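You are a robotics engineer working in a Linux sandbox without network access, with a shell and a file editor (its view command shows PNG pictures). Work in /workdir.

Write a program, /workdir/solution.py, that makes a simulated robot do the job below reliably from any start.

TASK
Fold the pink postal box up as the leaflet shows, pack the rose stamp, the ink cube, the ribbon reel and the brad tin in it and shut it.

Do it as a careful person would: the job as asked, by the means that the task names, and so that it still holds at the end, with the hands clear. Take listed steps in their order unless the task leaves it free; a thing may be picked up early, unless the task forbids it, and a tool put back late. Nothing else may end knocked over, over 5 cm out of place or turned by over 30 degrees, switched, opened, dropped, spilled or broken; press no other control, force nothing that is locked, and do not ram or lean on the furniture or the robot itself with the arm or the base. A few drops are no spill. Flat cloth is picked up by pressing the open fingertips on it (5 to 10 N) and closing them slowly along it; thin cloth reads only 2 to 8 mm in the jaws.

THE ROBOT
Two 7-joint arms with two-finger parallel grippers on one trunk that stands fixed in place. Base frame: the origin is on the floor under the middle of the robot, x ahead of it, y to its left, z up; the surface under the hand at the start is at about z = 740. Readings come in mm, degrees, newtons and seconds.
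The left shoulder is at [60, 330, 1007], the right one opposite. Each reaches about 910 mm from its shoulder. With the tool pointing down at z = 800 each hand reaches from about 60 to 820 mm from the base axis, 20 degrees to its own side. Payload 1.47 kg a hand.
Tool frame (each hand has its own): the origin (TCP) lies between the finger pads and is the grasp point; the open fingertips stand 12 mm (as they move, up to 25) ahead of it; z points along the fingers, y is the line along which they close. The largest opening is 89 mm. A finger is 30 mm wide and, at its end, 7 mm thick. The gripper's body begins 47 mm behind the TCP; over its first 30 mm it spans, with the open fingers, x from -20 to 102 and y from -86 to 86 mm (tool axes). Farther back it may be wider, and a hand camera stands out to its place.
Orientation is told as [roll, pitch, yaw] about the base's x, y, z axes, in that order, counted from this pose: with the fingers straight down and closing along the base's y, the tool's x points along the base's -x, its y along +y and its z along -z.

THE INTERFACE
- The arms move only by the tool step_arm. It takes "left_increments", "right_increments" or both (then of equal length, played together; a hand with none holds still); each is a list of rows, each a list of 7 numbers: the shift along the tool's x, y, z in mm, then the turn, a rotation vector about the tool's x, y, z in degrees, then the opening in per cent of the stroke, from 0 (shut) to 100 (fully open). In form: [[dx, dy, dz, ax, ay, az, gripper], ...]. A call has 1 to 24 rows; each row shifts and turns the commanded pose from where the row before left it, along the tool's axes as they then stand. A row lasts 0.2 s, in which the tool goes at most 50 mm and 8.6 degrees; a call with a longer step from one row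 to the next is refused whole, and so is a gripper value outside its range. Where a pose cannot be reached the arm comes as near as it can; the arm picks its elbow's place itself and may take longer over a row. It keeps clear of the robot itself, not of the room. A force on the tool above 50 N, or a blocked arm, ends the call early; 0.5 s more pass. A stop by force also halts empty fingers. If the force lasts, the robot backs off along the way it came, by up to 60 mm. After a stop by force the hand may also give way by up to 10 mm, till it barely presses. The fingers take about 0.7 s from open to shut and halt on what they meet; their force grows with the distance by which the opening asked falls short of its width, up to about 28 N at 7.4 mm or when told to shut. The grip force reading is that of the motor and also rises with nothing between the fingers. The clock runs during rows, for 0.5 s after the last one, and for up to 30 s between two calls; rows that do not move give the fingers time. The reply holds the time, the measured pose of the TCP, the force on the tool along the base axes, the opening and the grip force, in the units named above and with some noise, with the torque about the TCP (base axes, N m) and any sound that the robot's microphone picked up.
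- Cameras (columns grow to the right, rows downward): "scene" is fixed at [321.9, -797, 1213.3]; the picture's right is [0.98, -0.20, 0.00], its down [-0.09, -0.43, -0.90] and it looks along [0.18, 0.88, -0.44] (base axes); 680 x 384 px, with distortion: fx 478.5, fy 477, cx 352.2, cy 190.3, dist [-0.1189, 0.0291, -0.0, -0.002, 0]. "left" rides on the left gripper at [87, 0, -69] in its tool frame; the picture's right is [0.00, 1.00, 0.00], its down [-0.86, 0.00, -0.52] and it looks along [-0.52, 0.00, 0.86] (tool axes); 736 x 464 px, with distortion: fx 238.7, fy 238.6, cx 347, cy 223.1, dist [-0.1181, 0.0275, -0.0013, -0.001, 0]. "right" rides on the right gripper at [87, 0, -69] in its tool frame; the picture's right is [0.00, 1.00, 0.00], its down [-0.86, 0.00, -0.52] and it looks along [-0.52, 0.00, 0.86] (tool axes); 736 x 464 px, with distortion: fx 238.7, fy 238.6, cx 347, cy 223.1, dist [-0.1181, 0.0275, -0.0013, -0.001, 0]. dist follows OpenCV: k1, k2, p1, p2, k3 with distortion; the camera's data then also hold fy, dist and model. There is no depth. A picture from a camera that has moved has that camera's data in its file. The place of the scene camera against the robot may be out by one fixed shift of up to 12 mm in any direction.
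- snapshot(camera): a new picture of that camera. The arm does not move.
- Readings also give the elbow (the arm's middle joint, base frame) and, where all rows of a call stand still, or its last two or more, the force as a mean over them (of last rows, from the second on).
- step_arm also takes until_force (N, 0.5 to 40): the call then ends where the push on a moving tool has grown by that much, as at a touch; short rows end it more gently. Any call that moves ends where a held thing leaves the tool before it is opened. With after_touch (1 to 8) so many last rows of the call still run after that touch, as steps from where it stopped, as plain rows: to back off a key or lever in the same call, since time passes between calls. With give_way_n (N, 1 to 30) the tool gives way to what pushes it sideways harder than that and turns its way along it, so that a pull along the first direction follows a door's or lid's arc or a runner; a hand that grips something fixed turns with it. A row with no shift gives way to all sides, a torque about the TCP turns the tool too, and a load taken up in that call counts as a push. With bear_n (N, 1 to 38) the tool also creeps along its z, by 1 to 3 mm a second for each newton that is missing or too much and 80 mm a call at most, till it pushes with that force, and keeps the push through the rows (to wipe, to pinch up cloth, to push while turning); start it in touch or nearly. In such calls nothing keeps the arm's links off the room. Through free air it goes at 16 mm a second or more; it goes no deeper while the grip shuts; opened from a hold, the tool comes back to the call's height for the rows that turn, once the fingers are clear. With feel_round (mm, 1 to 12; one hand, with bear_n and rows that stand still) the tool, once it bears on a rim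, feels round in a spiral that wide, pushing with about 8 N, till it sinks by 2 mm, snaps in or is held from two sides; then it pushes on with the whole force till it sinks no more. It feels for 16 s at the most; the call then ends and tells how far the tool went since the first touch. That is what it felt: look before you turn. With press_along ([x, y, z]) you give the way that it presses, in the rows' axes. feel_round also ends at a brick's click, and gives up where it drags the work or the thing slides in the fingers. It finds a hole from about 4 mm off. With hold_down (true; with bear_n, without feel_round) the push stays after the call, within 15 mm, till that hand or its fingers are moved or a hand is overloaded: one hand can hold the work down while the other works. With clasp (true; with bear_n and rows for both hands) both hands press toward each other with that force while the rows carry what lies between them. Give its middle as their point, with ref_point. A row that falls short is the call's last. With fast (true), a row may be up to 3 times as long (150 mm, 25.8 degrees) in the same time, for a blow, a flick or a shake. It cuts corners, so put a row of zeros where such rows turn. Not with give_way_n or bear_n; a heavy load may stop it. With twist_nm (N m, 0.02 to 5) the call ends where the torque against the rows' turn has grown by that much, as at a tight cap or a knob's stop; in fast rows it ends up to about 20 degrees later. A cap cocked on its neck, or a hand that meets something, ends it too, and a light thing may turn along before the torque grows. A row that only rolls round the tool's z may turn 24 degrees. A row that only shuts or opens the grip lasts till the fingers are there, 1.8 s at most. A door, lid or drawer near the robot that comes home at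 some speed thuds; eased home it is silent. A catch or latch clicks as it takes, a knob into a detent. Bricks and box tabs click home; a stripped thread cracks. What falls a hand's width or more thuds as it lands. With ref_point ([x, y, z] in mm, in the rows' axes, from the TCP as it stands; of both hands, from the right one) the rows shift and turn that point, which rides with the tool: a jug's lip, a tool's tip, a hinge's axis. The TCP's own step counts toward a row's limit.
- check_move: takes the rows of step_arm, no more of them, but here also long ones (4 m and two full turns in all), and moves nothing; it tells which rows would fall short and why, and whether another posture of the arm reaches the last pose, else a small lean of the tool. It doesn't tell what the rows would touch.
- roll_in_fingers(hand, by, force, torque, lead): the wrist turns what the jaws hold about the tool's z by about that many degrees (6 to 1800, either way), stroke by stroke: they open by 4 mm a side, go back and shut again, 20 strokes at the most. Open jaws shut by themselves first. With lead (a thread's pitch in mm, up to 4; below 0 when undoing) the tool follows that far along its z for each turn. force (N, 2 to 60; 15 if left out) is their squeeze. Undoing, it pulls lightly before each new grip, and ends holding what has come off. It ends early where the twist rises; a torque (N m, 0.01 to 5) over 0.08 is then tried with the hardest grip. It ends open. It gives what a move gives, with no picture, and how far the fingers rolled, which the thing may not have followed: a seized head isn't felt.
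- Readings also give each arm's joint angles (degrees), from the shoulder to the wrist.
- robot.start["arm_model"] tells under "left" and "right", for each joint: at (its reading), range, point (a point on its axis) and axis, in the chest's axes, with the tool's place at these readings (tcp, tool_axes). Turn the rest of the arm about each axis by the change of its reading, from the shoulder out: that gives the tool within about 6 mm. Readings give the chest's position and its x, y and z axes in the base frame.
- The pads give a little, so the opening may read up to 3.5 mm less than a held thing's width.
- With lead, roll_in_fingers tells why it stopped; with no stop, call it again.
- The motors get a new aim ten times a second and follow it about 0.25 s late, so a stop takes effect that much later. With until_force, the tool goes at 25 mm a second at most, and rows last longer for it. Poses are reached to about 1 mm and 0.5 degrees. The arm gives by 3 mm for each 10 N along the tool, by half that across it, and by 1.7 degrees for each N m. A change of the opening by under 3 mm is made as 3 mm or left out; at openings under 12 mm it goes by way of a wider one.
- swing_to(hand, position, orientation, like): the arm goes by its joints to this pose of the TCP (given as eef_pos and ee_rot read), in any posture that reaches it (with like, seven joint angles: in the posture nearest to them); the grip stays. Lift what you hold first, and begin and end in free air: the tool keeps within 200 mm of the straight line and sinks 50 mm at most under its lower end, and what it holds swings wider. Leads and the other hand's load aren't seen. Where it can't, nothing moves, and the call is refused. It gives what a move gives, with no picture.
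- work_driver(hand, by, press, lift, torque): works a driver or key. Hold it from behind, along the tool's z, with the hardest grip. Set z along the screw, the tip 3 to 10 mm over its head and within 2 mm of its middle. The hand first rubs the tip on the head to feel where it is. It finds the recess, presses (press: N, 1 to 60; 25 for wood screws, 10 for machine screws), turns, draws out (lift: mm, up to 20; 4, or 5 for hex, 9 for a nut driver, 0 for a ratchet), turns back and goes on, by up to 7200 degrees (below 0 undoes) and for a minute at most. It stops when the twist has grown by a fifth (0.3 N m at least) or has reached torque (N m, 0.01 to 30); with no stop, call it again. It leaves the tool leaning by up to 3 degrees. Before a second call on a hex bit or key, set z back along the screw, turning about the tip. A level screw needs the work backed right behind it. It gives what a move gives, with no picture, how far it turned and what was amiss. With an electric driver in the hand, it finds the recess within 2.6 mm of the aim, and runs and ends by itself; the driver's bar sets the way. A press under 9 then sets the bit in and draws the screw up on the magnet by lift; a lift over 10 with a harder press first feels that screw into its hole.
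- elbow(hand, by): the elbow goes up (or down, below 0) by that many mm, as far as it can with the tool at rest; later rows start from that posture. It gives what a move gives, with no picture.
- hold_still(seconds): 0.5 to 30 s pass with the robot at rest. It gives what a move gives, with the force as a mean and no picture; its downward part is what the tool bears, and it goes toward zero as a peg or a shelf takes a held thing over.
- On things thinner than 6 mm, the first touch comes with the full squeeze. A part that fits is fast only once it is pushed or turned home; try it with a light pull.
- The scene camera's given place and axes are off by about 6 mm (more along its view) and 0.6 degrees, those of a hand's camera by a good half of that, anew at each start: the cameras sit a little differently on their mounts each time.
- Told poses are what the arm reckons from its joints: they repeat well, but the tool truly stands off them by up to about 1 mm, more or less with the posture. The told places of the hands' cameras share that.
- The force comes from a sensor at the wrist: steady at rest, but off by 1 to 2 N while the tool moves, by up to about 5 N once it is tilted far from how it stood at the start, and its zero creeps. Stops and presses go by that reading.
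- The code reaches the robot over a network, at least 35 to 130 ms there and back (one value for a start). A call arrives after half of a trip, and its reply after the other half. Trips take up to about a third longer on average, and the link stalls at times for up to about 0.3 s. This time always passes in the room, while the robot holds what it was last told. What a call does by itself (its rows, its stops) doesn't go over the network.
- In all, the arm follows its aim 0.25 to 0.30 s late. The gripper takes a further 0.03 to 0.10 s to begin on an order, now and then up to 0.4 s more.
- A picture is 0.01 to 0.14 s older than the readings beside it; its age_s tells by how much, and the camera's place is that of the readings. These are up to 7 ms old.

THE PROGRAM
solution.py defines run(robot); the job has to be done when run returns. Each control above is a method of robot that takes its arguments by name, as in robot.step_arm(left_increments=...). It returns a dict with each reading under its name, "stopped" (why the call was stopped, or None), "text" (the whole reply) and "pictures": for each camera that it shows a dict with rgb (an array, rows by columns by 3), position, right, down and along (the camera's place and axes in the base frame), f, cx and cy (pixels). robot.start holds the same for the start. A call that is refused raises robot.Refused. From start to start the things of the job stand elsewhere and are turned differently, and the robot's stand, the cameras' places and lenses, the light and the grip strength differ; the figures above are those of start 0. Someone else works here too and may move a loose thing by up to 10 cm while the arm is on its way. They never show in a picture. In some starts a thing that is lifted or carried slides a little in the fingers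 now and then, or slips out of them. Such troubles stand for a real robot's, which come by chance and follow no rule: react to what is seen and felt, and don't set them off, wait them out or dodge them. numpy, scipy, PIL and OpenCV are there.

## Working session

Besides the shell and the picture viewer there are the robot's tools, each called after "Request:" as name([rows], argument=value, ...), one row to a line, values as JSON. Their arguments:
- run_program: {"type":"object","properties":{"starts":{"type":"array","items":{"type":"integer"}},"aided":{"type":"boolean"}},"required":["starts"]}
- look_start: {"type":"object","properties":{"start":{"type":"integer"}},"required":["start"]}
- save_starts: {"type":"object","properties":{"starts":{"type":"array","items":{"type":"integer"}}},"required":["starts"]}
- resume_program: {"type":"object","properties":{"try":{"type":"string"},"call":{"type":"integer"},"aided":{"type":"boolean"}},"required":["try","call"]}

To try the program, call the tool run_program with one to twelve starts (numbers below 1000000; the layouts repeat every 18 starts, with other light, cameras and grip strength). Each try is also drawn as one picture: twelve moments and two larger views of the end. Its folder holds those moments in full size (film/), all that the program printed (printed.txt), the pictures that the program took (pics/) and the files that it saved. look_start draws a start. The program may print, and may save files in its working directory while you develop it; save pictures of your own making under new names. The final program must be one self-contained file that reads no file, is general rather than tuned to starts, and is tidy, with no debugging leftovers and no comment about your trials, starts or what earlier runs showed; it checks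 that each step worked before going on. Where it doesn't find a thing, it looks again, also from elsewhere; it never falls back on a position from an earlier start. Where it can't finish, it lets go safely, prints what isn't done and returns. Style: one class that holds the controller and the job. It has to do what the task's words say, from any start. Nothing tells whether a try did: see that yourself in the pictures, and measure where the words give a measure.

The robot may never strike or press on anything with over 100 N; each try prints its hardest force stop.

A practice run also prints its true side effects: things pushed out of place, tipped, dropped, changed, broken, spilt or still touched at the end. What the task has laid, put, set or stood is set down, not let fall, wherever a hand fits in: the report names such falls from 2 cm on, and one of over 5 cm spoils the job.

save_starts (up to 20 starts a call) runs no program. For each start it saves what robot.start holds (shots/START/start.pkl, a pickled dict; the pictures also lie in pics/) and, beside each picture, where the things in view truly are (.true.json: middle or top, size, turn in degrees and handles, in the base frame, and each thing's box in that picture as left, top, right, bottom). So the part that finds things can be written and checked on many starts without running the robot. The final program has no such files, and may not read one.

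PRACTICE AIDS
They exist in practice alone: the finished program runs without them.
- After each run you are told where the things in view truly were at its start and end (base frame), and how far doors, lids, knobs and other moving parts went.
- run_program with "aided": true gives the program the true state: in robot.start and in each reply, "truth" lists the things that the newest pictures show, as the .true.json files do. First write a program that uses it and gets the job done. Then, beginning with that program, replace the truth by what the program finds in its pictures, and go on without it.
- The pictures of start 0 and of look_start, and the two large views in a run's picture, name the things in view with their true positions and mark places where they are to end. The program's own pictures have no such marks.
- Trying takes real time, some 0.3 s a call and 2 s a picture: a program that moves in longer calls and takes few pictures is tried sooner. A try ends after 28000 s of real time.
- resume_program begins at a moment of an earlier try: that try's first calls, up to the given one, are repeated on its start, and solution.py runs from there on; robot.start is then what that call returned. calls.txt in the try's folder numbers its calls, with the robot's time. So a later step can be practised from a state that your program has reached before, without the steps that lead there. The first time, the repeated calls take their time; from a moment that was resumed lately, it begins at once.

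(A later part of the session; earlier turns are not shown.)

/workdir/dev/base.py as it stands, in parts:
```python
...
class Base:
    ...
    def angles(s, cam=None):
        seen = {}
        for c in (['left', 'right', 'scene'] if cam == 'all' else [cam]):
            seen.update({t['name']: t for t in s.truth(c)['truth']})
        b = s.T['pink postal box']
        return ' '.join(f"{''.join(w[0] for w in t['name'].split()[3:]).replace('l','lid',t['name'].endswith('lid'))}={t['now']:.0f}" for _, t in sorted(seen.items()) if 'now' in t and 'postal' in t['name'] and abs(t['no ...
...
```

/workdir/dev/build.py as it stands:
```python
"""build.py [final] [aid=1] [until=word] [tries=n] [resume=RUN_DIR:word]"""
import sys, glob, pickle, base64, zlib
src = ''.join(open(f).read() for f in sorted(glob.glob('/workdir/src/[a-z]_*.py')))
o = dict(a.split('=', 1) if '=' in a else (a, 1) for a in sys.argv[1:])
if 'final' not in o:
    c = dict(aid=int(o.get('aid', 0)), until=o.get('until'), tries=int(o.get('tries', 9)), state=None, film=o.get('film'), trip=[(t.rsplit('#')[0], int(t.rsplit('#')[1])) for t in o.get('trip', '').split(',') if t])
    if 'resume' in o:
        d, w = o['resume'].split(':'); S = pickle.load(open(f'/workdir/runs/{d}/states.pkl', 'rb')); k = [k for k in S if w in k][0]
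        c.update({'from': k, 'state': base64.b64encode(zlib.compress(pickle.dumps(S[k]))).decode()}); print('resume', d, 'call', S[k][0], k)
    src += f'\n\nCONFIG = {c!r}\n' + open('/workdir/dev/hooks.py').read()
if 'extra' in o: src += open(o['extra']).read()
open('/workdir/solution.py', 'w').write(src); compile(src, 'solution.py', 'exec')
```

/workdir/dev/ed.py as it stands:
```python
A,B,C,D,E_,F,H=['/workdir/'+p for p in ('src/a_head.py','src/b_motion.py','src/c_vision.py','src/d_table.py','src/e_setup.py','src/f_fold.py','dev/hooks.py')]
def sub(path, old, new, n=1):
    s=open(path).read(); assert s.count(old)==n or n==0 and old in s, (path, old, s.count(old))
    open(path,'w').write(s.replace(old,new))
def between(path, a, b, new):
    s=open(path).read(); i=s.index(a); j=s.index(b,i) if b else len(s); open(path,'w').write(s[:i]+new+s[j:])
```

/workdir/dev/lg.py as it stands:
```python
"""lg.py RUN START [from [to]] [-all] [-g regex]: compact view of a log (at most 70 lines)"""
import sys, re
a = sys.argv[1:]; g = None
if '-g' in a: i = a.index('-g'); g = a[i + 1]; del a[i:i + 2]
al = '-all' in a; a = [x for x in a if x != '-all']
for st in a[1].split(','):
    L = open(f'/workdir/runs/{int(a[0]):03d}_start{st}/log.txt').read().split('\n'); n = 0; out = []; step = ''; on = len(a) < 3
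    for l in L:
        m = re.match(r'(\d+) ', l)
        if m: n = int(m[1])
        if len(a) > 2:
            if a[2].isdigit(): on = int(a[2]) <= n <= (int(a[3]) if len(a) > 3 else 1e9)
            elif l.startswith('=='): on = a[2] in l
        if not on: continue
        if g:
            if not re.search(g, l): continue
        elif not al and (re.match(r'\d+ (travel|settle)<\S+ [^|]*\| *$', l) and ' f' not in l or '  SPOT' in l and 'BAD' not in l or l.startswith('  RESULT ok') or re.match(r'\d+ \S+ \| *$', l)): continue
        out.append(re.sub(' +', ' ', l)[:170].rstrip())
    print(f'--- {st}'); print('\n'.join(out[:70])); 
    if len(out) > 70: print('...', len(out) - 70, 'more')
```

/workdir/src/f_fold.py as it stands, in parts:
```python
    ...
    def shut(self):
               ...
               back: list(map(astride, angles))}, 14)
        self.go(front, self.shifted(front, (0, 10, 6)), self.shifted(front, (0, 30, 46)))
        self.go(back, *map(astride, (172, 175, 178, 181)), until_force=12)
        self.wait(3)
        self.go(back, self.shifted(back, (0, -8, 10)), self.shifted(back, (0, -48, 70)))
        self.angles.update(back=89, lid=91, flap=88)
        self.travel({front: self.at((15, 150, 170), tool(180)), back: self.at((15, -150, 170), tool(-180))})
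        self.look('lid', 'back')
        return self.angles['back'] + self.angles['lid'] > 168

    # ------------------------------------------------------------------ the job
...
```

```bash
cd /workdir; python3 dev/lg.py 92 113 -all | cut -c1-150 | sed -n 14,60p;  python3 dev/lg.py 93 110 -all | cut -c1-150 | grep -E "LOOK|SNAG|RESULT|press|SPOT|BACK"
```

```text
418 press:1408 F1.2,79.4,61.7 f0,3,4 K0.8,-50.7,57.0 f-3,-3,5 g73 | lid78 fl88 @417,7,-3,0
419 shut:1434 F-0.1,108.4,105.3 K0.7,-50.4,54.7 g72 | bw89 fl65 STOP in row 2 (right hand): the held thing left the tool; the commanded pose
420 shut:1434 K0.2,-50.2,53.0 g72 |
421 shut:1434 F-0.5,108.1,106.7 |
422 shut:1435 K-0.0,-48.2,49.4 f-2,0,8 g71 | bw90 lid86 fl39
423 wait<shut:1436 | fl37
424 shut:1437 K-0.6,-98.6,114.2 g69 | bw64 lid57 fl52 Nbe89
425 travel<shut:1439 F14.9,149.8,170.2 K14.8,-150.3,169.7 | bw51 lid50
426 travel<shut:1439 |
 LOOK 428 cover 0.88 cpu 3.8 err [-1.5 -0.9 0. ] bw80(+30) lid11(-39) fl87(+35) Nw102(+9)
 RESULT no
429 travel<shut:1414 F-0.4,164.6,104.9 K0.5,-369.5,127.8 |
430 travel<shut:1414 |
 LOOK 432 cover 0.95 cpu 0.5 err [-1. -1.9 -0.6] bw67 fl69(+17)
433 shut:1417 F-0.9,88.2,34.4 K-0.4,-246.9,87.1 |
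434 shut:1419 F0.0,89.9,34.5 f-0,3,1 K2.5,-63.9,107.7 f1,-6,8 | bw61 lid61 @418,9,-3,0
435 shut:1422 K1.3,-76.6,76.3 f-0,-7,9 g84 | bw63 Nbe95 Fbe94
436 press:1408 F-0.7,88.4,34.6 K-0.0,-53.4,60.3 g74 | wt88 iw91 bw86 lid69 Nw92.6 Nbe92 Fbe90 @416,6,-4,0
437 shut:1424 F-0.2,140.8,116.5 |
 LOOK 439 cover 0.91 cpu 0.3 err [-0.9 -0.5 0.7] lid71(+1) fl49(-3)
440 shut:1428 F-0.9,94.4,114.1 | @416,9,-4,0
441 shut:1429 F-0.9,65.2,97.4 f-0,3,0 K0.2,-54.7,60.7 f0,-2,1 g74 | bw85 fl95 Nbe89
442 press:1408 F-0.3,72.7,60.6 f-1,2,0 K-0.1,-54.4,52.3 f-0,-2,0 g72 | bw87 lid82 fl92 Fw91.9 @416,4,-4,0 STOP in row 5 (right hand): the held thing l
443 press:1408 F0.2,72.7,60.9 f-0,7,2 K0.5,-53.5,52.6 f-1,-7,1 g74 |
444 shut:1434 F-0.9,99.9,106.2 K0.3,-49.7,52.6 g72 | Nw92.0 @416,9,-3,0
445 shut:1435 K-0.1,-49.4,45.2 g67 | lid93 fl87
446 wait<shut:1436 K-0.1,-49.5,46.0 g70 |
447 shut:1437 K-0.1,-97.8,115.1 g70 |
448 park:409 K-12.2,-407.1,264.8 |
449 unwind:401 |
 UNWIND right [31.5, -37.2, -33.6]
450 travel<shut:1439 F15.5,149.9,170.2 K14.8,-150.0,168.8 |
451 travel<shut:1439 |
 LOOK 453 cover 0.94 cpu 3.7 err [-1.5 -0.2 -0.5] bw87(-0) lid93(+0) Nw95(+3)
 RESULT ok

 LOOK 423 cover 0.93 cpu 0.5 err [2. 0.3 0.2] bw31
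427 press:1408 K0.4,-53.9,58.8 g75 | lid64 @438,6,-2,0
 LOOK 430 cover 0.91 cpu 0.5 err [ 0.3 -0.9 0.5] lid59(-4) fl71(+6)
433 press:1408 F-0.8,80.8,64.9 f-1,2,2 K-0.4,-51.4,50.9 f-1,-2,0 g72 | bw87 lid83 fl64 STOP touch
 SNAG the lid jams
 BACKOFF
 LOOK 448 cover 0.73 cpu 16.3 err [0.1 0.9 0.4] bw49(-1) lid48(+1) Fw92(-0) fl64(+0) Nw94(+0)
 LOOK 452 cover 0.96 cpu 0.5 err [ 1.4 0.7 -0.1] bw47
456 press:1408 F0.0,88.2,34.9 K0.3,-53.9,60.2 g75 | bw90 lid63 Nbe90 Fw91.5 @435,6,-2,0
 LOOK 459 cover 0.93 cpu 0.4 err [ 0.1 -0.5 0.1] lid66(-0)
462 press:1408 F0.3,72.5,60.9 f0,6,2 K0.3,-54.3,52.1 f-1,-6,0 g74 | bw87 lid84 fl92 Nw92.0 Fw90.8 @434,3,-2,0
 LOOK 472 cover 0.94 cpu 5.0 err [-0.5 0.3 -0.1] bw88(+0) lid93(-0)
 RESULT ok
```

```bash
cd /workdir/dev; python3 - <<'E'
from ed import *
sub(F, '''        return self.angles['back'] + self.angles['lid'] > 168
''', '''        if self.angles['back'] + self.angles['lid'] < 168:
            self.angles.update(back=50, lid=45, flap=65)
            raise RuntimeError('the lid has sprung open')
        return True
''')
E
cd ..
python3 dev/build.py
```

```text
(no output)
```

Request:
run_program(starts=[120,121,122,123,124,125,126,127,129,130,132,135], aided=true)

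```text
start 120: the program ran to its end; ended at 698 s after 424 calls; force stops 0; side effects: none; picture: runs/094_start120/film.png
truly, at the start (base frame, mm): pink postal box middle [409.0, -51.0, 741.0], turned -178.0 degrees; rose stamp middle [629.0, 90.0, 750.0], turned 20.0 degrees; pink postal box inside top [409.0, -53.0, 743.0], turned -178.0 degrees; ink cube middle [644.0, 155.0, 750.0], turned 17.0 degrees; ribbon reel middle [630.0, -99.0, 750.0], turned 58.0 degrees; brad tin middle [632.0, -298.0, 750.0], turned 8.0 degrees; pink postal box inner wall middle [404.0, 113.0, 741.0], turned to -0.0 degrees (shut 90.0, open 0.0); pink postal box wall top middle [405.0, 85.0, 741.0], turned to -0.0 degrees (shut 90.0, open 0.0); pink postal box front wall middle [405.0, 56.0, 741.0], turned to -0.0 degrees (shut 90.0, open 0.0); feed table middle [454.0, 330.0, 765.0], turned -90.0 degrees; pink postal box left front ear middle [512.0, 59.0, 741.0], turned to -0.0 degrees (shut 90.0, open 0.0); pink postal box right front ear middle [298.0, 53.0, 741.0], turned to -0.0 degrees (shut 90.0, open 0.0); pink postal box back wall middle [412.0, -159.0, 741.0], turned to -0.0 degrees (shut 90.0, open 0.0); pink postal box lid middle [415.0, -261.0, 741.0], turned to 0.0 degrees (shut 90.0, open 0.0); crank middle [349.0, 365.0, 750.0], turned 0.0 degrees; pink postal box left lid wing middle [512.0, -261.0, 741.0], turned to 0.0 degrees (shut 90.0, open 0.0)
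truly, at the end (base frame, mm): pink postal box wall top middle [419.0, 91.0, 793.0], turned to 88.9 degrees (shut 90.0, open 0.0); pink postal box front wall middle [419.0, 94.0, 767.0], turned to 89.4 degrees (shut 90.0, open 0.0); pink postal box back wall middle [410.0, -70.0, 767.0], turned to 87.6 degrees (shut 90.0, open 0.0); pink postal box inner wall middle [419.0, 87.0, 767.0], turned to 90.3 degrees (shut 90.0, open 0.0); pink postal box lid flap middle [419.0, 82.0, 769.0], turned to 86.3 degrees (shut 90.0, open 0.0); pink postal box lid middle [414.0, 5.0, 791.0], turned to 93.4 degrees (shut 90.0, open 0.0); pink postal box left lid wing middle [490.0, 4.0, 771.0], turned to 92.4 degrees (shut 90.0, open 0.0); pink postal box left side middle [495.0, 8.0, 767.0], turned to 91.3 degrees (shut 90.0, open 0.0); feed table middle [454.0, 330.0, 765.0], turned -90.0 degrees; pink postal box right side middle [334.0, 17.0, 767.0], turned to 91.3 degrees (shut 90.0, open 0.0); crank middle [349.0, 365.0, 750.0], turned 0.0 degrees; bridge plate middle [554.0, 360.0, 755.0], turned -90.0 degrees; feed table middle [454.0, 460.0, 765.0], turned -90.0 degrees; postal box leaflet middle [802.0, -62.0, 873.0], turned -87.0 degrees; thumb nut middle [339.0, 500.0, 747.0], turned -90.0 degrees
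truly, parts that move: pink postal box inner wall turns from 90 (shut) to 0 (open) degrees: -0 at the start, -0 to 138.8 on the way, 90.3 at the end; pink postal box wall top turns from 90 (shut) to 0 (open) degrees: -0 at the start, -0 to 94.7 on the way, 88.9 at the end; pink postal box front wall turns from 90 (shut) to 0 (open) degrees: -0 at the start, -0.2 to 90.6 on the way, 89.4 at the end; pink postal box left front ear turns from 90 (shut) to 0 (open) degrees: -0 at the start, -74.8 to 156.9 on the way, 89.6 at the end; pink postal box right front ear turns from 90 (shut) to 0 (open) degrees: -0 at the start, -73.8 to 158.7 on the way, 89.6 at the end; pink postal box back wall turns from 90 (shut) to 0 (open) degrees: -0 at the start, -1.7 to 90.5 on the way, 87.6 at the end; pink postal box lid turns from 90 (shut) to 0 (open) degrees: 0 at the start, -4.1 to 93.4 on the way, 93.4 at the end; pink postal box left lid wing turns from 90 (shut) to 0 (open) degrees: 0 at the start, 0 to 156.1 on the way, 92.4 at the end
fold the far wing [244-274] ['no', 'ok']
fold the near wing [274-307] ['no', 'ok']
The box is folded, packed and shut.
end 424 calls 698 s fw89 wt89 iw90 bw88 lid93 fl86 N91 Nw92 Nbe90 Nfe90 F91 Fw92 Fbe90 Ffe90

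start 121: the program ran to its end; ended at 766 s after 459 calls; force stops 0; side effects: none; picture: runs/094_start121/film.png
truly, at the start (base frame, mm): pink postal box middle [378.0, 16.0, 741.0], turned 165.0 degrees; rose stamp middle [567.0, 213.0, 750.0], turned -48.0 degrees; pink postal box inside top [378.0, 14.0, 743.0], turned 165.0 degrees; ink cube middle [574.0, -80.0, 750.0], turned -49.0 degrees; ribbon reel middle [499.0, -181.0, 750.0], turned 108.0 degrees; brad tin middle [517.0, -307.0, 750.0], turned 70.0 degrees; pink postal box left lid wing middle [415.0, -215.0, 741.0], turned to 0.0 degrees (shut 90.0, open 0.0); pink postal box wall top middle [415.0, 147.0, 741.0], turned to -0.0 degrees (shut 90.0, open 0.0); pink postal box inner wall middle [422.0, 174.0, 741.0], turned to -0.0 degrees (shut 90.0, open 0.0); pink postal box front wall middle [407.0, 119.0, 741.0], turned to -0.0 degrees (shut 90.0, open 0.0); pink postal box left back ear middle [453.0, -116.0, 741.0], turned to 0.0 degrees (shut 90.0, open 0.0); pink postal box lid middle [323.0, -186.0, 741.0], turned to 0.0 degrees (shut 90.0, open 0.0); pink postal box left front ear middle [510.0, 91.0, 741.0], turned to -0.0 degrees (shut 90.0, open 0.0); pink postal box back wall middle [350.0, -88.0, 741.0], turned to -0.0 degrees (shut 90.0, open 0.0); pink postal box lid flap middle [297.0, -280.0, 741.0], turned to 0.0 degrees (shut 90.0, open 0.0); pink postal box right front ear middle [304.0, 148.0, 741.0], turned to -0.0 degrees (shut 90.0, open 0.0)
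truly, at the end (base frame, mm): pink postal box wall top middle [411.0, 106.0, 793.0], turned to 89.4 degrees (shut 90.0, open 0.0); pink postal box front wall middle [411.0, 110.0, 767.0], turned to 89.4 degrees (shut 90.0, open 0.0); pink postal box lid flap middle [411.0, 98.0, 770.0], turned to 86.7 degrees (shut 90.0, open 0.0); pink postal box back wall middle [401.0, -54.0, 767.0], turned to 87.6 degrees (shut 90.0, open 0.0); pink postal box inner wall middle [411.0, 103.0, 767.0], turned to 89.8 degrees (shut 90.0, open 0.0); pink postal box lid middle [406.0, 21.0, 792.0], turned to 93.0 degrees (shut 90.0, open 0.0); pink postal box left lid wing middle [482.0, 19.0, 772.0], turned to 92.5 degrees (shut 90.0, open 0.0); pink postal box left side middle [487.0, 23.0, 767.0], turned to 91.2 degrees (shut 90.0, open 0.0); pink postal box right side middle [326.0, 33.0, 767.0], turned to 91.2 degrees (shut 90.0, open 0.0); feed table middle [404.0, 380.0, 765.0], turned -90.0 degrees; bridge plate middle [504.0, 410.0, 755.0], turned -90.0 degrees; crank middle [299.0, 415.0, 750.0], turned 0.0 degrees; feed table middle [404.0, 510.0, 765.0], turned -90.0 degrees; postal box leaflet middle [779.0, -90.0, 873.0], turned -88.0 degrees; thumb nut middle [289.0, 550.0, 747.0], turned -90.0 degrees
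truly, parts that move: pink postal box left lid wing turns from 90 (shut) to 0 (open) degrees: 0 at the start, -0.3 to 156.3 on the way, 92.5 at the end; pink postal box wall top turns from 90 (shut) to 0 (open) degrees: -0 at the start, -0 to 94.9 on the way, 89.4 at the end; pink postal box inner wall turns from 90 (shut) to 0 (open) degrees: -0 at the start, -0 to 139.1 on the way, 89.8 at the end; pink postal box front wall turns from 90 (shut) to 0 (open) degrees: -0 at the start, -0.2 to 90.6 on the way, 89.4 at the end; pink postal box left back ear turns from 90 (shut) to 0 (open) degrees: 0 at the start, -75.3 to 154.2 on the way, 89.5 at the end; pink postal box lid turns from 90 (shut) to 0 (open) degrees: 0 at the start, -2.6 to 93 on the way, 93 at the end; pink postal box left front ear turns from 90 (shut) to 0 (open) degrees: -0 at the start, -75.3 to 156.2 on the way, 89.6 at the end; pink postal box back wall turns from 90 (shut) to 0 (open) degrees: -0 at the start, -1.5 to 90.5 on the way, 87.6 at the end
fold the far wing [266-296] ['no', 'ok']
fold the near wing [296-329] ['no', 'ok']
The box is folded, packed and shut.
end 459 calls 766 s fw89 wt89 iw90 bw88 lid93 fl87 N91 Nw93 Nbe90 Nfe90 F91 Fw92 Fbe90 Ffe90

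start 122: the program ran to its end; ended at 776 s after 494 calls; force stops 0; side effects: none; picture: runs/094_start122/film.png
truly, at the start (base frame, mm): pink postal box middle [409.0, -170.0, 741.0], turned 174.0 degrees; rose stamp middle [608.0, 122.0, 750.0], turned -33.0 degrees; pink postal box inside top [409.0, -171.0, 743.0], turned 174.0 degrees; ink cube middle [568.0, 57.0, 750.0], turned 0.0 degrees; ribbon reel middle [586.0, -186.0, 750.0], turned -23.0 degrees; brad tin middle [593.0, -383.0, 750.0], turned 88.0 degrees; pink postal box inner wall middle [425.0, -6.0, 741.0], turned to 0.0 degrees (shut 90.0, open 0.0); pink postal box wall top middle [422.0, -34.0, 741.0], turned to -0.0 degrees (shut 90.0, open 0.0); pink postal box front wall middle [419.0, -63.0, 741.0], turned to -0.0 degrees (shut 90.0, open 0.0); pink postal box left front ear middle [526.0, -73.0, 741.0], turned to -0.0 degrees (shut 90.0, open 0.0); pink postal box right front ear middle [313.0, -52.0, 741.0], turned to -0.0 degrees (shut 90.0, open 0.0); pink postal box back wall middle [398.0, -276.0, 741.0], turned to -0.0 degrees (shut 90.0, open 0.0); feed table middle [404.0, 330.0, 765.0], turned -90.0 degrees; pink postal box left side middle [515.0, -180.0, 741.0], turned to -0.0 degrees (shut 90.0, open 0.0); pink postal box right back ear middle [292.0, -265.0, 741.0], turned to 0.0 degrees (shut 90.0, open 0.0); pink postal box left back ear middle [505.0, -286.0, 741.0], turned to 0.0 degrees (shut 90.0, open 0.0)
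truly, at the end (base frame, mm): pink postal box middle [412.0, 9.0, 741.0], turned 175.0 degrees; pink postal box wall top middle [419.0, 87.0, 793.0], turned to 89.4 degrees (shut 90.0, open 0.0); pink postal box lid flap middle [418.0, 79.0, 772.0], turned to 87.5 degrees (shut 90.0, open 0.0); pink postal box front wall middle [419.0, 90.0, 767.0], turned to 89.4 degrees (shut 90.0, open 0.0); pink postal box inner wall middle [419.0, 83.0, 767.0], turned to 89.8 degrees (shut 90.0, open 0.0); pink postal box back wall middle [406.0, -74.0, 767.0], turned to 87.5 degrees (shut 90.0, open 0.0); pink postal box lid middle [412.0, 1.0, 793.0], turned to 92.2 degrees (shut 90.0, open 0.0); pink postal box left lid wing middle [488.0, -1.0, 773.0], turned to 91.9 degrees (shut 90.0, open 0.0); pink postal box left side middle [493.0, 2.0, 767.0], turned to 91.3 degrees (shut 90.0, open 0.0); pink postal box right lid wing middle [336.0, 11.0, 773.0], turned to 92.5 degrees (shut 90.0, open 0.0); pink postal box right side middle [332.0, 15.0, 767.0], turned to 91.3 degrees (shut 90.0, open 0.0); feed table middle [404.0, 330.0, 765.0], turned -90.0 degrees; bridge plate middle [504.0, 360.0, 755.0], turned -90.0 degrees; crank middle [299.0, 365.0, 750.0], turned 0.0 degrees; postal box leaflet middle [749.0, -160.0, 873.0], turned -92.0 degrees; feed table middle [404.0, 460.0, 765.0], turned -90.0 degrees
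truly, parts that move: pink postal box inner wall turns from 90 (shut) to 0 (open) degrees: 0 at the start, 0 to 138.7 on the way, 89.8 at the end; pink postal box wall top turns from 90 (shut) to 0 (open) degrees: -0 at the start, -0 to 94.7 on the way, 89.4 at the end; pink postal box front wall turns from 90 (shut) to 0 (open) degrees: -0 at the start, -0.2 to 90.6 on the way, 89.4 at the end; pink postal box left front ear turns from 90 (shut) to 0 (open) degrees: -0 at the start, -75.2 to 157.5 on the way, 89.6 at the end; pink postal box right front ear turns from 90 (shut) to 0 (open) degrees: -0 at the start, -72.1 to 157.3 on the way, 89.6 at the end; pink postal box back wall turns from 90 (shut) to 0 (open) degrees: -0 at the start, -1.8 to 90.5 on the way, 87.5 at the end; pink postal box left side turns from 90 (shut) to 0 (open) degrees: -0 at the start, -0 to 160 on the way, 91.3 at the end; pink postal box right back ear turns from 90 (shut) to 0 (open) degrees: 0 at the start, -72 to 156.5 on the way, 89.5 at the end
fold the far side wall [101-175] ['no', 'no', 'ok']
fold the far wing [312-342] ['no', 'ok']
fold the near wing [342-375] ['no', 'ok']
The box is folded, packed and shut.
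end 494 calls 776 s fw89 wt89 iw90 bw88 lid92 fl88 N91 Nw92 Nbe90 Nfe90 F91 Fw92 Fbe90 Ffe90

start 123: the program ran to its end; ended at 857 s after 490 calls; force stops 0; side effects: none; picture: runs/094_start123/film.png
truly, at the start (base frame, mm): pink postal box middle [400.0, 9.0, 741.0], turned -178.0 degrees; rose stamp middle [636.0, -146.0, 750.0], turned -5.0 degrees; pink postal box inside top [400.0, 8.0, 743.0], turned -178.0 degrees; ink cube middle [584.0, 6.0, 750.0], turned 98.0 degrees; ribbon reel middle [597.0, -264.0, 750.0], turned 55.0 degrees; brad tin middle [643.0, -401.0, 750.0], turned -150.0 degrees; pink postal box left front ear middle [503.0, 121.0, 741.0], turned to -0.0 degrees (shut 90.0, open 0.0); pink postal box front wall middle [396.0, 116.0, 741.0], turned to -0.0 degrees (shut 90.0, open 0.0); pink postal box wall top middle [394.0, 145.0, 741.0], turned to -0.0 degrees (shut 90.0, open 0.0); pink postal box inner wall middle [393.0, 174.0, 741.0], turned to -0.0 degrees (shut 90.0, open 0.0); pink postal box left side middle [507.0, 14.0, 741.0], turned to -0.0 degrees (shut 90.0, open 0.0); pink postal box right front ear middle [289.0, 112.0, 741.0], turned to -0.0 degrees (shut 90.0, open 0.0); pink postal box lid flap middle [414.0, -297.0, 741.0], turned to 0.0 degrees (shut 90.0, open 0.0); pink postal box right side middle [293.0, 5.0, 741.0], turned to -0.0 degrees (shut 90.0, open 0.0); pink postal box left back ear middle [512.0, -93.0, 741.0], turned to 0.0 degrees (shut 90.0, open 0.0); pink postal box back wall middle [405.0, -98.0, 741.0], turned to -0.0 degrees (shut 90.0, open 0.0)
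truly, at the end (base frame, mm): pink postal box wall top middle [420.0, 91.0, 793.0], turned to 88.7 degrees (shut 90.0, open 0.0); pink postal box front wall middle [420.0, 94.0, 767.0], turned to 89.4 degrees (shut 90.0, open 0.0); pink postal box back wall middle [412.0, -70.0, 767.0], turned to 87.6 degrees (shut 90.0, open 0.0); pink postal box inner wall middle [420.0, 87.0, 767.0], turned to 90.5 degrees (shut 90.0, open 0.0); pink postal box lid flap middle [420.0, 83.0, 769.0], turned to 86.4 degrees (shut 90.0, open 0.0); pink postal box lid middle [416.0, 6.0, 791.0], turned to 93.3 degrees (shut 90.0, open 0.0); pink postal box left lid wing middle [492.0, 4.0, 772.0], turned to 92.3 degrees (shut 90.0, open 0.0); pink postal box left side middle [497.0, 8.0, 767.0], turned to 91.3 degrees (shut 90.0, open 0.0); pink postal box right side middle [335.0, 17.0, 767.0], turned to 91.3 degrees (shut 90.0, open 0.0); feed table middle [454.0, 380.0, 765.0], turned -90.0 degrees; crank middle [349.0, 415.0, 750.0], turned 0.0 degrees; bridge plate middle [554.0, 410.0, 755.0], turned -90.0 degrees; feed table middle [454.0, 510.0, 765.0], turned -90.0 degrees; postal box leaflet middle [808.0, -62.0, 873.0], turned -90.0 degrees; thumb nut middle [339.0, 550.0, 747.0], turned -90.0 degrees
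truly, parts that move: pink postal box left front ear turns from 90 (shut) to 0 (open) degrees: -0 at the start, -74.5 to 156.6 on the way, 89.6 at the end; pink postal box front wall turns from 90 (shut) to 0 (open) degrees: -0 at the start, -0.2 to 90.6 on the way, 89.4 at the end; pink postal box wall top turns from 90 (shut) to 0 (open) degrees: -0 at the start, -0 to 94.5 on the way, 88.7 at the end; pink postal box inner wall turns from 90 (shut) to 0 (open) degrees: -0 at the start, -0 to 137.6 on the way, 90.5 at the end; pink postal box left side turns from 90 (shut) to 0 (open) degrees: -0 at the start, -0 to 159.7 on the way, 91.3 at the end; pink postal box right front ear turns from 90 (shut) to 0 (open) degrees: -0 at the start, -73.3 to 156.9 on the way, 89.6 at the end; pink postal box lid flap turns from 90 (shut) to 0 (open) degrees: 0 at the start, -49.1 to 113.6 on the way, 86.4 at the end; pink postal box right side turns from 90 (shut) to 0 (open) degrees: -0 at the start, -0 to 159.3 on the way, 91.3 at the end
fold the far wing [263-293] ['no', 'ok']
fold the near wing [293-326] ['no', 'ok']
pack the rose stamp [341-405] ['!stopped in row 4 (left hand): the held thing left the tool; the comman', 'ok']
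The box is folded, packed and shut.
end 490 calls 857 s fw89 wt89 iw90 bw88 lid93 fl86 N91 Nw93 Nbe90 Nfe90 F91 Fw92 Fbe90 Ffe90

start 124: the program ran to its end; ended at 748 s after 431 calls; force stops 0; side effects: none; picture: runs/094_start124/film.png
truly, at the start (base frame, mm): pink postal box middle [466.0, -192.0, 741.0], turned -157.0 degrees; rose stamp middle [656.0, 136.0, 750.0], turned 93.0 degrees; pink postal box inside top [467.0, -194.0, 743.0], turned -157.0 degrees; ink cube middle [639.0, -13.0, 750.0], turned 67.0 degrees; ribbon reel middle [631.0, -81.0, 750.0], turned -80.0 degrees; brad tin middle [651.0, -287.0, 750.0], turned -55.0 degrees; pink postal box right back ear middle [410.0, -333.0, 741.0], turned to 0.0 degrees (shut 90.0, open 0.0); pink postal box right side middle [368.0, -235.0, 741.0], turned to -0.0 degrees (shut 90.0, open 0.0); pink postal box back wall middle [509.0, -291.0, 741.0], turned to -0.0 degrees (shut 90.0, open 0.0); feed table middle [454.0, 330.0, 765.0], turned -90.0 degrees; pink postal box inner wall middle [401.0, -41.0, 741.0], turned to -0.0 degrees (shut 90.0, open 0.0); pink postal box right lid wing middle [462.0, -426.0, 741.0], turned to 0.0 degrees (shut 90.0, open 0.0); pink postal box left front ear middle [522.0, -51.0, 741.0], turned to -0.0 degrees (shut 90.0, open 0.0); pink postal box wall top middle [412.0, -67.0, 741.0], turned to -0.0 degrees (shut 90.0, open 0.0); pink postal box lid middle [549.0, -384.0, 741.0], turned to 0.0 degrees (shut 90.0, open 0.0); pink postal box right front ear middle [325.0, -136.0, 741.0], turned to -0.0 degrees (shut 90.0, open 0.0)
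truly, at the end (base frame, mm): pink postal box middle [418.0, 8.0, 741.0], turned 177.0 degrees; pink postal box wall top middle [422.0, 87.0, 793.0], turned to 88.9 degrees (shut 90.0, open 0.0); pink postal box front wall middle [422.0, 90.0, 767.0], turned to 89.4 degrees (shut 90.0, open 0.0); pink postal box lid flap middle [422.0, 78.0, 772.0], turned to 87.4 degrees (shut 90.0, open 0.0); pink postal box back wall middle [414.0, -74.0, 767.0], turned to 87.5 degrees (shut 90.0, open 0.0); pink postal box inner wall middle [422.0, 83.0, 767.0], turned to 90.3 degrees (shut 90.0, open 0.0); pink postal box lid middle [418.0, 1.0, 793.0], turned to 92.2 degrees (shut 90.0, open 0.0); pink postal box left lid wing middle [494.0, 1.0, 773.0], turned to 92.2 degrees (shut 90.0, open 0.0); pink postal box left side middle [499.0, 4.0, 767.0], turned to 91.3 degrees (shut 90.0, open 0.0); pink postal box right lid wing middle [342.0, 8.0, 773.0], turned to 92.3 degrees (shut 90.0, open 0.0); feed table middle [454.0, 330.0, 765.0], turned -90.0 degrees; pink postal box right side middle [337.0, 12.0, 767.0], turned to 91.3 degrees (shut 90.0, open 0.0); crank middle [349.0, 365.0, 750.0], turned 0.0 degrees; bridge plate middle [554.0, 360.0, 755.0], turned -90.0 degrees; feed table middle [454.0, 460.0, 765.0], turned -90.0 degrees; thumb nut middle [339.0, 500.0, 747.0], turned -90.0 degrees
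truly, parts that move: pink postal box right back ear turns from 90 (shut) to 0 (open) degrees: 0 at the start, -73.2 to 156.7 on the way, 89.5 at the end; pink postal box right side turns from 90 (shut) to 0 (open) degrees: -0 at the start, -0 to 159.3 on the way, 91.3 at the end; pink postal box back wall turns from 90 (shut) to 0 (open) degrees: -0 at the start, -1.3 to 90.5 on the way, 87.5 at the end; pink postal box inner wall turns from 90 (shut) to 0 (open) degrees: -0 at the start, -0 to 138.6 on the way, 90.3 at the end; pink postal box right lid wing turns from 90 (shut) to 0 (open) degrees: 0 at the start, 0 to 156.1 on the way, 92.3 at the end; pink postal box left front ear turns from 90 (shut) to 0 (open) degrees: -0 at the start, -75.7 to 154.4 on the way, 89.6 at the end; pink postal box wall top turns from 90 (shut) to 0 (open) degrees: -0 at the start, -0 to 94.5 on the way, 88.9 at the end; pink postal box lid turns from 90 (shut) to 0 (open) degrees: 0 at the start, -3.3 to 92.2 on the way, 92.2 at the end
fold the far wing [253-283] ['no', 'ok']
fold the near wing [283-316] ['no', 'ok']
The box is folded, packed and shut.
end 431 calls 748 s fw89 wt89 iw90 bw88 lid92 fl87 N91 Nw92 Nbe90 Nfe90 F91 Fw92 Fbe90 Ffe90

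start 125: the program ran to its end; ended at 854 s after 495 calls; force stops 0; side effects: none; picture: runs/094_start125/film.png
truly, at the start (base frame, mm): pink postal box middle [414.0, 24.0, 741.0], turned -171.0 degrees; rose stamp middle [601.0, -68.0, 750.0], turned 28.0 degrees; pink postal box inside top [415.0, 23.0, 743.0], turned -171.0 degrees; ink cube middle [623.0, 87.0, 750.0], turned 8.0 degrees; ribbon reel middle [641.0, -158.0, 750.0], turned 55.0 degrees; brad tin middle [613.0, -347.0, 750.0], turned 116.0 degrees; pink postal box front wall middle [397.0, 130.0, 741.0], turned to -0.0 degrees (shut 90.0, open 0.0); pink postal box wall top middle [393.0, 159.0, 741.0], turned to -0.0 degrees (shut 90.0, open 0.0); pink postal box left front ear middle [503.0, 148.0, 741.0], turned to -0.0 degrees (shut 90.0, open 0.0); pink postal box inner wall middle [388.0, 187.0, 741.0], turned to -0.0 degrees (shut 90.0, open 0.0); pink postal box lid flap middle [464.0, -278.0, 741.0], turned to 0.0 degrees (shut 90.0, open 0.0); pink postal box left side middle [520.0, 42.0, 741.0], turned to -0.0 degrees (shut 90.0, open 0.0); pink postal box right front ear middle [292.0, 113.0, 741.0], turned to -0.0 degrees (shut 90.0, open 0.0); pink postal box lid middle [448.0, -182.0, 741.0], turned to 0.0 degrees (shut 90.0, open 0.0); pink postal box right side middle [309.0, 7.0, 741.0], turned to -0.0 degrees (shut 90.0, open 0.0); pink postal box right lid wing middle [353.0, -201.0, 741.0], turned to 0.0 degrees (shut 90.0, open 0.0)
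truly, at the end (base frame, mm): pink postal box middle [409.0, 54.0, 741.0], turned 179.0 degrees; pink postal box wall top middle [411.0, 133.0, 793.0], turned to 89.1 degrees (shut 90.0, open 0.0); pink postal box front wall middle [411.0, 136.0, 767.0], turned to 89.4 degrees (shut 90.0, open 0.0); pink postal box lid flap middle [411.0, 125.0, 771.0], turned to 87.0 degrees (shut 90.0, open 0.0); pink postal box inner wall middle [411.0, 129.0, 767.0], turned to 90.1 degrees (shut 90.0, open 0.0); pink postal box back wall middle [408.0, -28.0, 767.0], turned to 87.5 degrees (shut 90.0, open 0.0); pink postal box lid middle [409.0, 47.0, 792.0], turned to 92.6 degrees (shut 90.0, open 0.0); pink postal box left lid wing middle [486.0, 49.0, 773.0], turned to 91.7 degrees (shut 90.0, open 0.0); pink postal box left side middle [490.0, 53.0, 767.0], turned to 91.3 degrees (shut 90.0, open 0.0); pink postal box right lid wing middle [333.0, 52.0, 773.0], turned to 92.4 degrees (shut 90.0, open 0.0); pink postal box right side middle [329.0, 56.0, 767.0], turned to 91.3 degrees (shut 90.0, open 0.0); feed table middle [454.0, 380.0, 765.0], turned -90.0 degrees; crank middle [349.0, 415.0, 750.0], turned 0.0 degrees; bridge plate middle [554.0, 410.0, 755.0], turned -90.0 degrees; feed table middle [454.0, 510.0, 765.0], turned -90.0 degrees; postal box leaflet middle [805.0, -122.0, 873.0], turned -87.0 degrees
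truly, parts that move: pink postal box front wall turns from 90 (shut) to 0 (open) degrees: -0 at the start, -0.2 to 90.6 on the way, 89.4 at the end; pink postal box wall top turns from 90 (shut) to 0 (open) degrees: -0 at the start, -0 to 94.1 on the way, 89.1 at the end; pink postal box left front ear turns from 90 (shut) to 0 (open) degrees: -0 at the start, -75.3 to 156 on the way, 89.6 at the end; pink postal box inner wall turns from 90 (shut) to 0 (open) degrees: -0 at the start, -0 to 139 on the way, 90.1 at the end; pink postal box lid flap turns from 90 (shut) to 0 (open) degrees: 0 at the start, -49.8 to 113.3 on the way, 87 at the end; pink postal box left side turns from 90 (shut) to 0 (open) degrees: -0 at the start, -0 to 160 on the way, 91.3 at the end; pink postal box right front ear turns from 90 (shut) to 0 (open) degrees: -0 at the start, -72.4 to 155.4 on the way, 89.6 at the end; pink postal box lid turns from 90 (shut) to 0 (open) degrees: 0 at the start, -3.1 to 92.6 on the way, 92.6 at the end
fold the far side wall [89-145] ['no', 'ok']
fold the far wing [268-298] ['no', 'ok']
fold the near wing [298-331] ['no', 'ok']
pack the ribbon reel [388-450] ['!stopped in row 8 (right hand): the held thing left the tool; the comma', 'ok']
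The box is folded, packed and shut.
end 495 calls 853 s fw89 wt89 iw90 bw88 lid93 fl87 N91 Nw92 Nbe90 Nfe90 F91 Fw92 Fbe90 Ffe90

start 126: the program ran to its end; ended at 771 s after 465 calls; force stops 0; side effects: none; picture: runs/094_start126/film.png
truly, at the start (base frame, mm): pink postal box middle [439.0, -4.0, 741.0], turned -164.0 degrees; rose stamp middle [595.0, 272.0, 750.0], turned 115.0 degrees; pink postal box inside top [440.0, -6.0, 743.0], turned -164.0 degrees; ink cube middle [636.0, 68.0, 750.0], turned -111.0 degrees; ribbon reel middle [673.0, -29.0, 750.0], turned 141.0 degrees; brad tin middle [655.0, -295.0, 750.0], turned -135.0 degrees; pink postal box inner wall middle [393.0, 154.0, 741.0], turned to -0.0 degrees (shut 90.0, open 0.0); pink postal box wall top middle [401.0, 126.0, 741.0], turned to -0.0 degrees (shut 90.0, open 0.0); pink postal box front wall middle [409.0, 99.0, 741.0], turned to -0.0 degrees (shut 90.0, open 0.0); pink postal box left front ear middle [511.0, 129.0, 741.0], turned to -0.0 degrees (shut 90.0, open 0.0); pink postal box right lid wing middle [406.0, -235.0, 741.0], turned to 0.0 degrees (shut 90.0, open 0.0); pink postal box lid middle [498.0, -205.0, 741.0], turned to 0.0 degrees (shut 90.0, open 0.0); pink postal box right back ear middle [366.0, -137.0, 741.0], turned to 0.0 degrees (shut 90.0, open 0.0); pink postal box right front ear middle [306.0, 69.0, 741.0], turned to -0.0 degrees (shut 90.0, open 0.0); pink postal box left side middle [542.0, 26.0, 741.0], turned to -0.0 degrees (shut 90.0, open 0.0); pink postal box back wall middle [469.0, -107.0, 741.0], turned to -0.0 degrees (shut 90.0, open 0.0)
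truly, at the end (base frame, mm): pink postal box middle [414.0, 12.0, 741.0], turned 180.0 degrees; pink postal box wall top middle [414.0, 91.0, 793.0], turned to 89.1 degrees (shut 90.0, open 0.0); pink postal box front wall middle [414.0, 94.0, 767.0], turned to 89.4 degrees (shut 90.0, open 0.0); pink postal box lid flap middle [414.0, 82.0, 771.0], turned to 87.1 degrees (shut 90.0, open 0.0); pink postal box back wall middle [414.0, -71.0, 767.0], turned to 87.5 degrees (shut 90.0, open 0.0); pink postal box inner wall middle [414.0, 87.0, 767.0], turned to 90.1 degrees (shut 90.0, open 0.0); pink postal box lid middle [414.0, 5.0, 792.0], turned to 92.5 degrees (shut 90.0, open 0.0); pink postal box left lid wing middle [490.0, 8.0, 773.0], turned to 91.5 degrees (shut 90.0, open 0.0); pink postal box left side middle [495.0, 12.0, 767.0], turned to 91.3 degrees (shut 90.0, open 0.0); pink postal box right lid wing middle [338.0, 8.0, 773.0], turned to 92.2 degrees (shut 90.0, open 0.0); pink postal box right side middle [333.0, 12.0, 767.0], turned to 91.3 degrees (shut 90.0, open 0.0); feed table middle [454.0, 430.0, 765.0], turned -90.0 degrees; crank middle [349.0, 465.0, 750.0], turned 0.0 degrees; bridge plate middle [554.0, 460.0, 755.0], turned -90.0 degrees; postal box leaflet middle [830.0, -13.0, 873.0], turned -89.0 degrees; feed table middle [454.0, 560.0, 765.0], turned -90.0 degrees
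truly, parts that move: pink postal box inner wall turns from 90 (shut) to 0 (open) degrees: -0 at the start, -0 to 137.6 on the way, 90.1 at the end; pink postal box wall top turns from 90 (shut) to 0 (open) degrees: -0 at the start, -0 to 94.8 on the way, 89.1 at the end; pink postal box front wall turns from 90 (shut) to 0 (open) degrees: -0 at the start, -0.2 to 90.6 on the way, 89.4 at the end; pink postal box left front ear turns from 90 (shut) to 0 (open) degrees: -0 at the start, -75.4 to 155.9 on the way, 89.6 at the end; pink postal box right lid wing turns from 90 (shut) to 0 (open) degrees: 0 at the start, 0 to 155.9 on the way, 92.2 at the end; pink postal box lid turns from 90 (shut) to 0 (open) degrees: 0 at the start, -3.9 to 92.5 on the way, 92.5 at the end; pink postal box right back ear turns from 90 (shut) to 0 (open) degrees: 0 at the start, -72.3 to 158.5 on the way, 89.5 at the end; pink postal box right front ear turns from 90 (shut) to 0 (open) degrees: -0 at the start, -72.3 to 156.9 on the way, 89.6 at the end
fold the far side wall [73-123] ['no', 'ok']
fold the far wing [259-289] ['no', 'ok']
fold the near wing [289-322] ['no', 'ok']
pack the rose stamp [337-381] ['!something is in the way of the left hand', 'ok']
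The box is folded, packed and shut.
end 465 calls 771 s fw89 wt89 iw90 bw88 lid92 fl87 N91 Nw92 Nbe90 Nfe90 F91 Fw92 Fbe90 Ffe90

start 127: the program ran to its end; ended at 676 s after 397 calls; force stops 0; side effects: none; picture: runs/094_start127/film.png
truly, at the start (base frame, mm): pink postal box middle [442.0, 17.0, 741.0], turned -179.0 degrees; rose stamp middle [641.0, 232.0, 750.0], turned -138.0 degrees; pink postal box inside top [442.0, 16.0, 743.0], turned -179.0 degrees; ink cube middle [660.0, 6.0, 750.0], turned 48.0 degrees; ribbon reel middle [619.0, -164.0, 750.0], turned 63.0 degrees; brad tin middle [712.0, -252.0, 750.0], turned -145.0 degrees; pink postal box inner wall middle [438.0, 182.0, 741.0], turned to -0.0 degrees (shut 90.0, open 0.0); pink postal box wall top middle [439.0, 153.0, 741.0], turned to -0.0 degrees (shut 90.0, open 0.0); pink postal box front wall middle [440.0, 125.0, 741.0], turned to -0.0 degrees (shut 90.0, open 0.0); pink postal box left front ear middle [547.0, 127.0, 741.0], turned to -0.0 degrees (shut 90.0, open 0.0); pink postal box right front ear middle [333.0, 122.0, 741.0], turned to -0.0 degrees (shut 90.0, open 0.0); feed table middle [454.0, 430.0, 765.0], turned -90.0 degrees; pink postal box left side middle [549.0, 20.0, 741.0], turned to -0.0 degrees (shut 90.0, open 0.0); pink postal box lid middle [447.0, -192.0, 741.0], turned to 0.0 degrees (shut 90.0, open 0.0); pink postal box right lid wing middle [351.0, -197.0, 741.0], turned to 0.0 degrees (shut 90.0, open 0.0); pink postal box right side middle [335.0, 15.0, 741.0], turned to -0.0 degrees (shut 90.0, open 0.0)
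truly, at the end (base frame, mm): pink postal box wall top middle [434.0, 114.0, 793.0], turned to 89.0 degrees (shut 90.0, open 0.0); pink postal box front wall middle [434.0, 118.0, 767.0], turned to 89.4 degrees (shut 90.0, open 0.0); pink postal box lid flap middle [434.0, 106.0, 770.0], turned to 86.7 degrees (shut 90.0, open 0.0); pink postal box inner wall middle [434.0, 111.0, 767.0], turned to 90.2 degrees (shut 90.0, open 0.0); pink postal box back wall middle [439.0, -47.0, 767.0], turned to 87.6 degrees (shut 90.0, open 0.0); pink postal box lid middle [437.0, 29.0, 792.0], turned to 93.0 degrees (shut 90.0, open 0.0); pink postal box left lid wing middle [513.0, 34.0, 772.0], turned to 92.3 degrees (shut 90.0, open 0.0); pink postal box left side middle [517.0, 39.0, 767.0], turned to 91.3 degrees (shut 90.0, open 0.0); pink postal box right side middle [356.0, 33.0, 767.0], turned to 91.3 degrees (shut 90.0, open 0.0); feed table middle [454.0, 430.0, 765.0], turned -90.0 degrees; bridge plate middle [554.0, 460.0, 755.0], turned -90.0 degrees; crank middle [349.0, 465.0, 750.0], turned 0.0 degrees; postal box leaflet middle [830.0, 65.0, 873.0], turned -91.0 degrees; feed table middle [454.0, 560.0, 765.0], turned -90.0 degrees
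truly, parts that move: pink postal box inner wall turns from 90 (shut) to 0 (open) degrees: -0 at the start, -0 to 138.2 on the way, 90.2 at the end; pink postal box wall top turns from 90 (shut) to 0 (open) degrees: -0 at the start, -0 to 94.6 on the way, 89 at the end; pink postal box front wall turns from 90 (shut) to 0 (open) degrees: -0 at the start, -0.2 to 90.6 on the way, 89.4 at the end; pink postal box left front ear turns from 90 (shut) to 0 (open) degrees: -0 at the start, -75.5 to 156.5 on the way, 89.6 at the end; pink postal box right front ear turns from 90 (shut) to 0 (open) degrees: -0 at the start, -72.6 to 156.8 on the way, 89.6 at the end; pink postal box left side turns from 90 (shut) to 0 (open) degrees: -0 at the start, -0 to 160 on the way, 91.3 at the end; pink postal box lid turns from 90 (shut) to 0 (open) degrees: 0 at the start, -2.4 to 93 on the way, 93 at the end; pink postal box right lid wing turns from 90 (shut) to 0 (open) degrees: 0 at the start, 0 to 155.4 on the way, 91.9 at the end
fold the far wing [214-244] ['no', 'ok']
fold the near wing [244-277] ['no', 'ok']
The box is folded, packed and shut.
end 397 calls 676 s fw89 wt89 iw90 bw88 lid93 fl87 N91 Nw92 Nbe90 Nfe90 F91 Fw92 Fbe90 Ffe90

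start 129: the program ran to its end; ended at 711 s after 437 calls; force stops 0; side effects: none; picture: runs/094_start129/film.png
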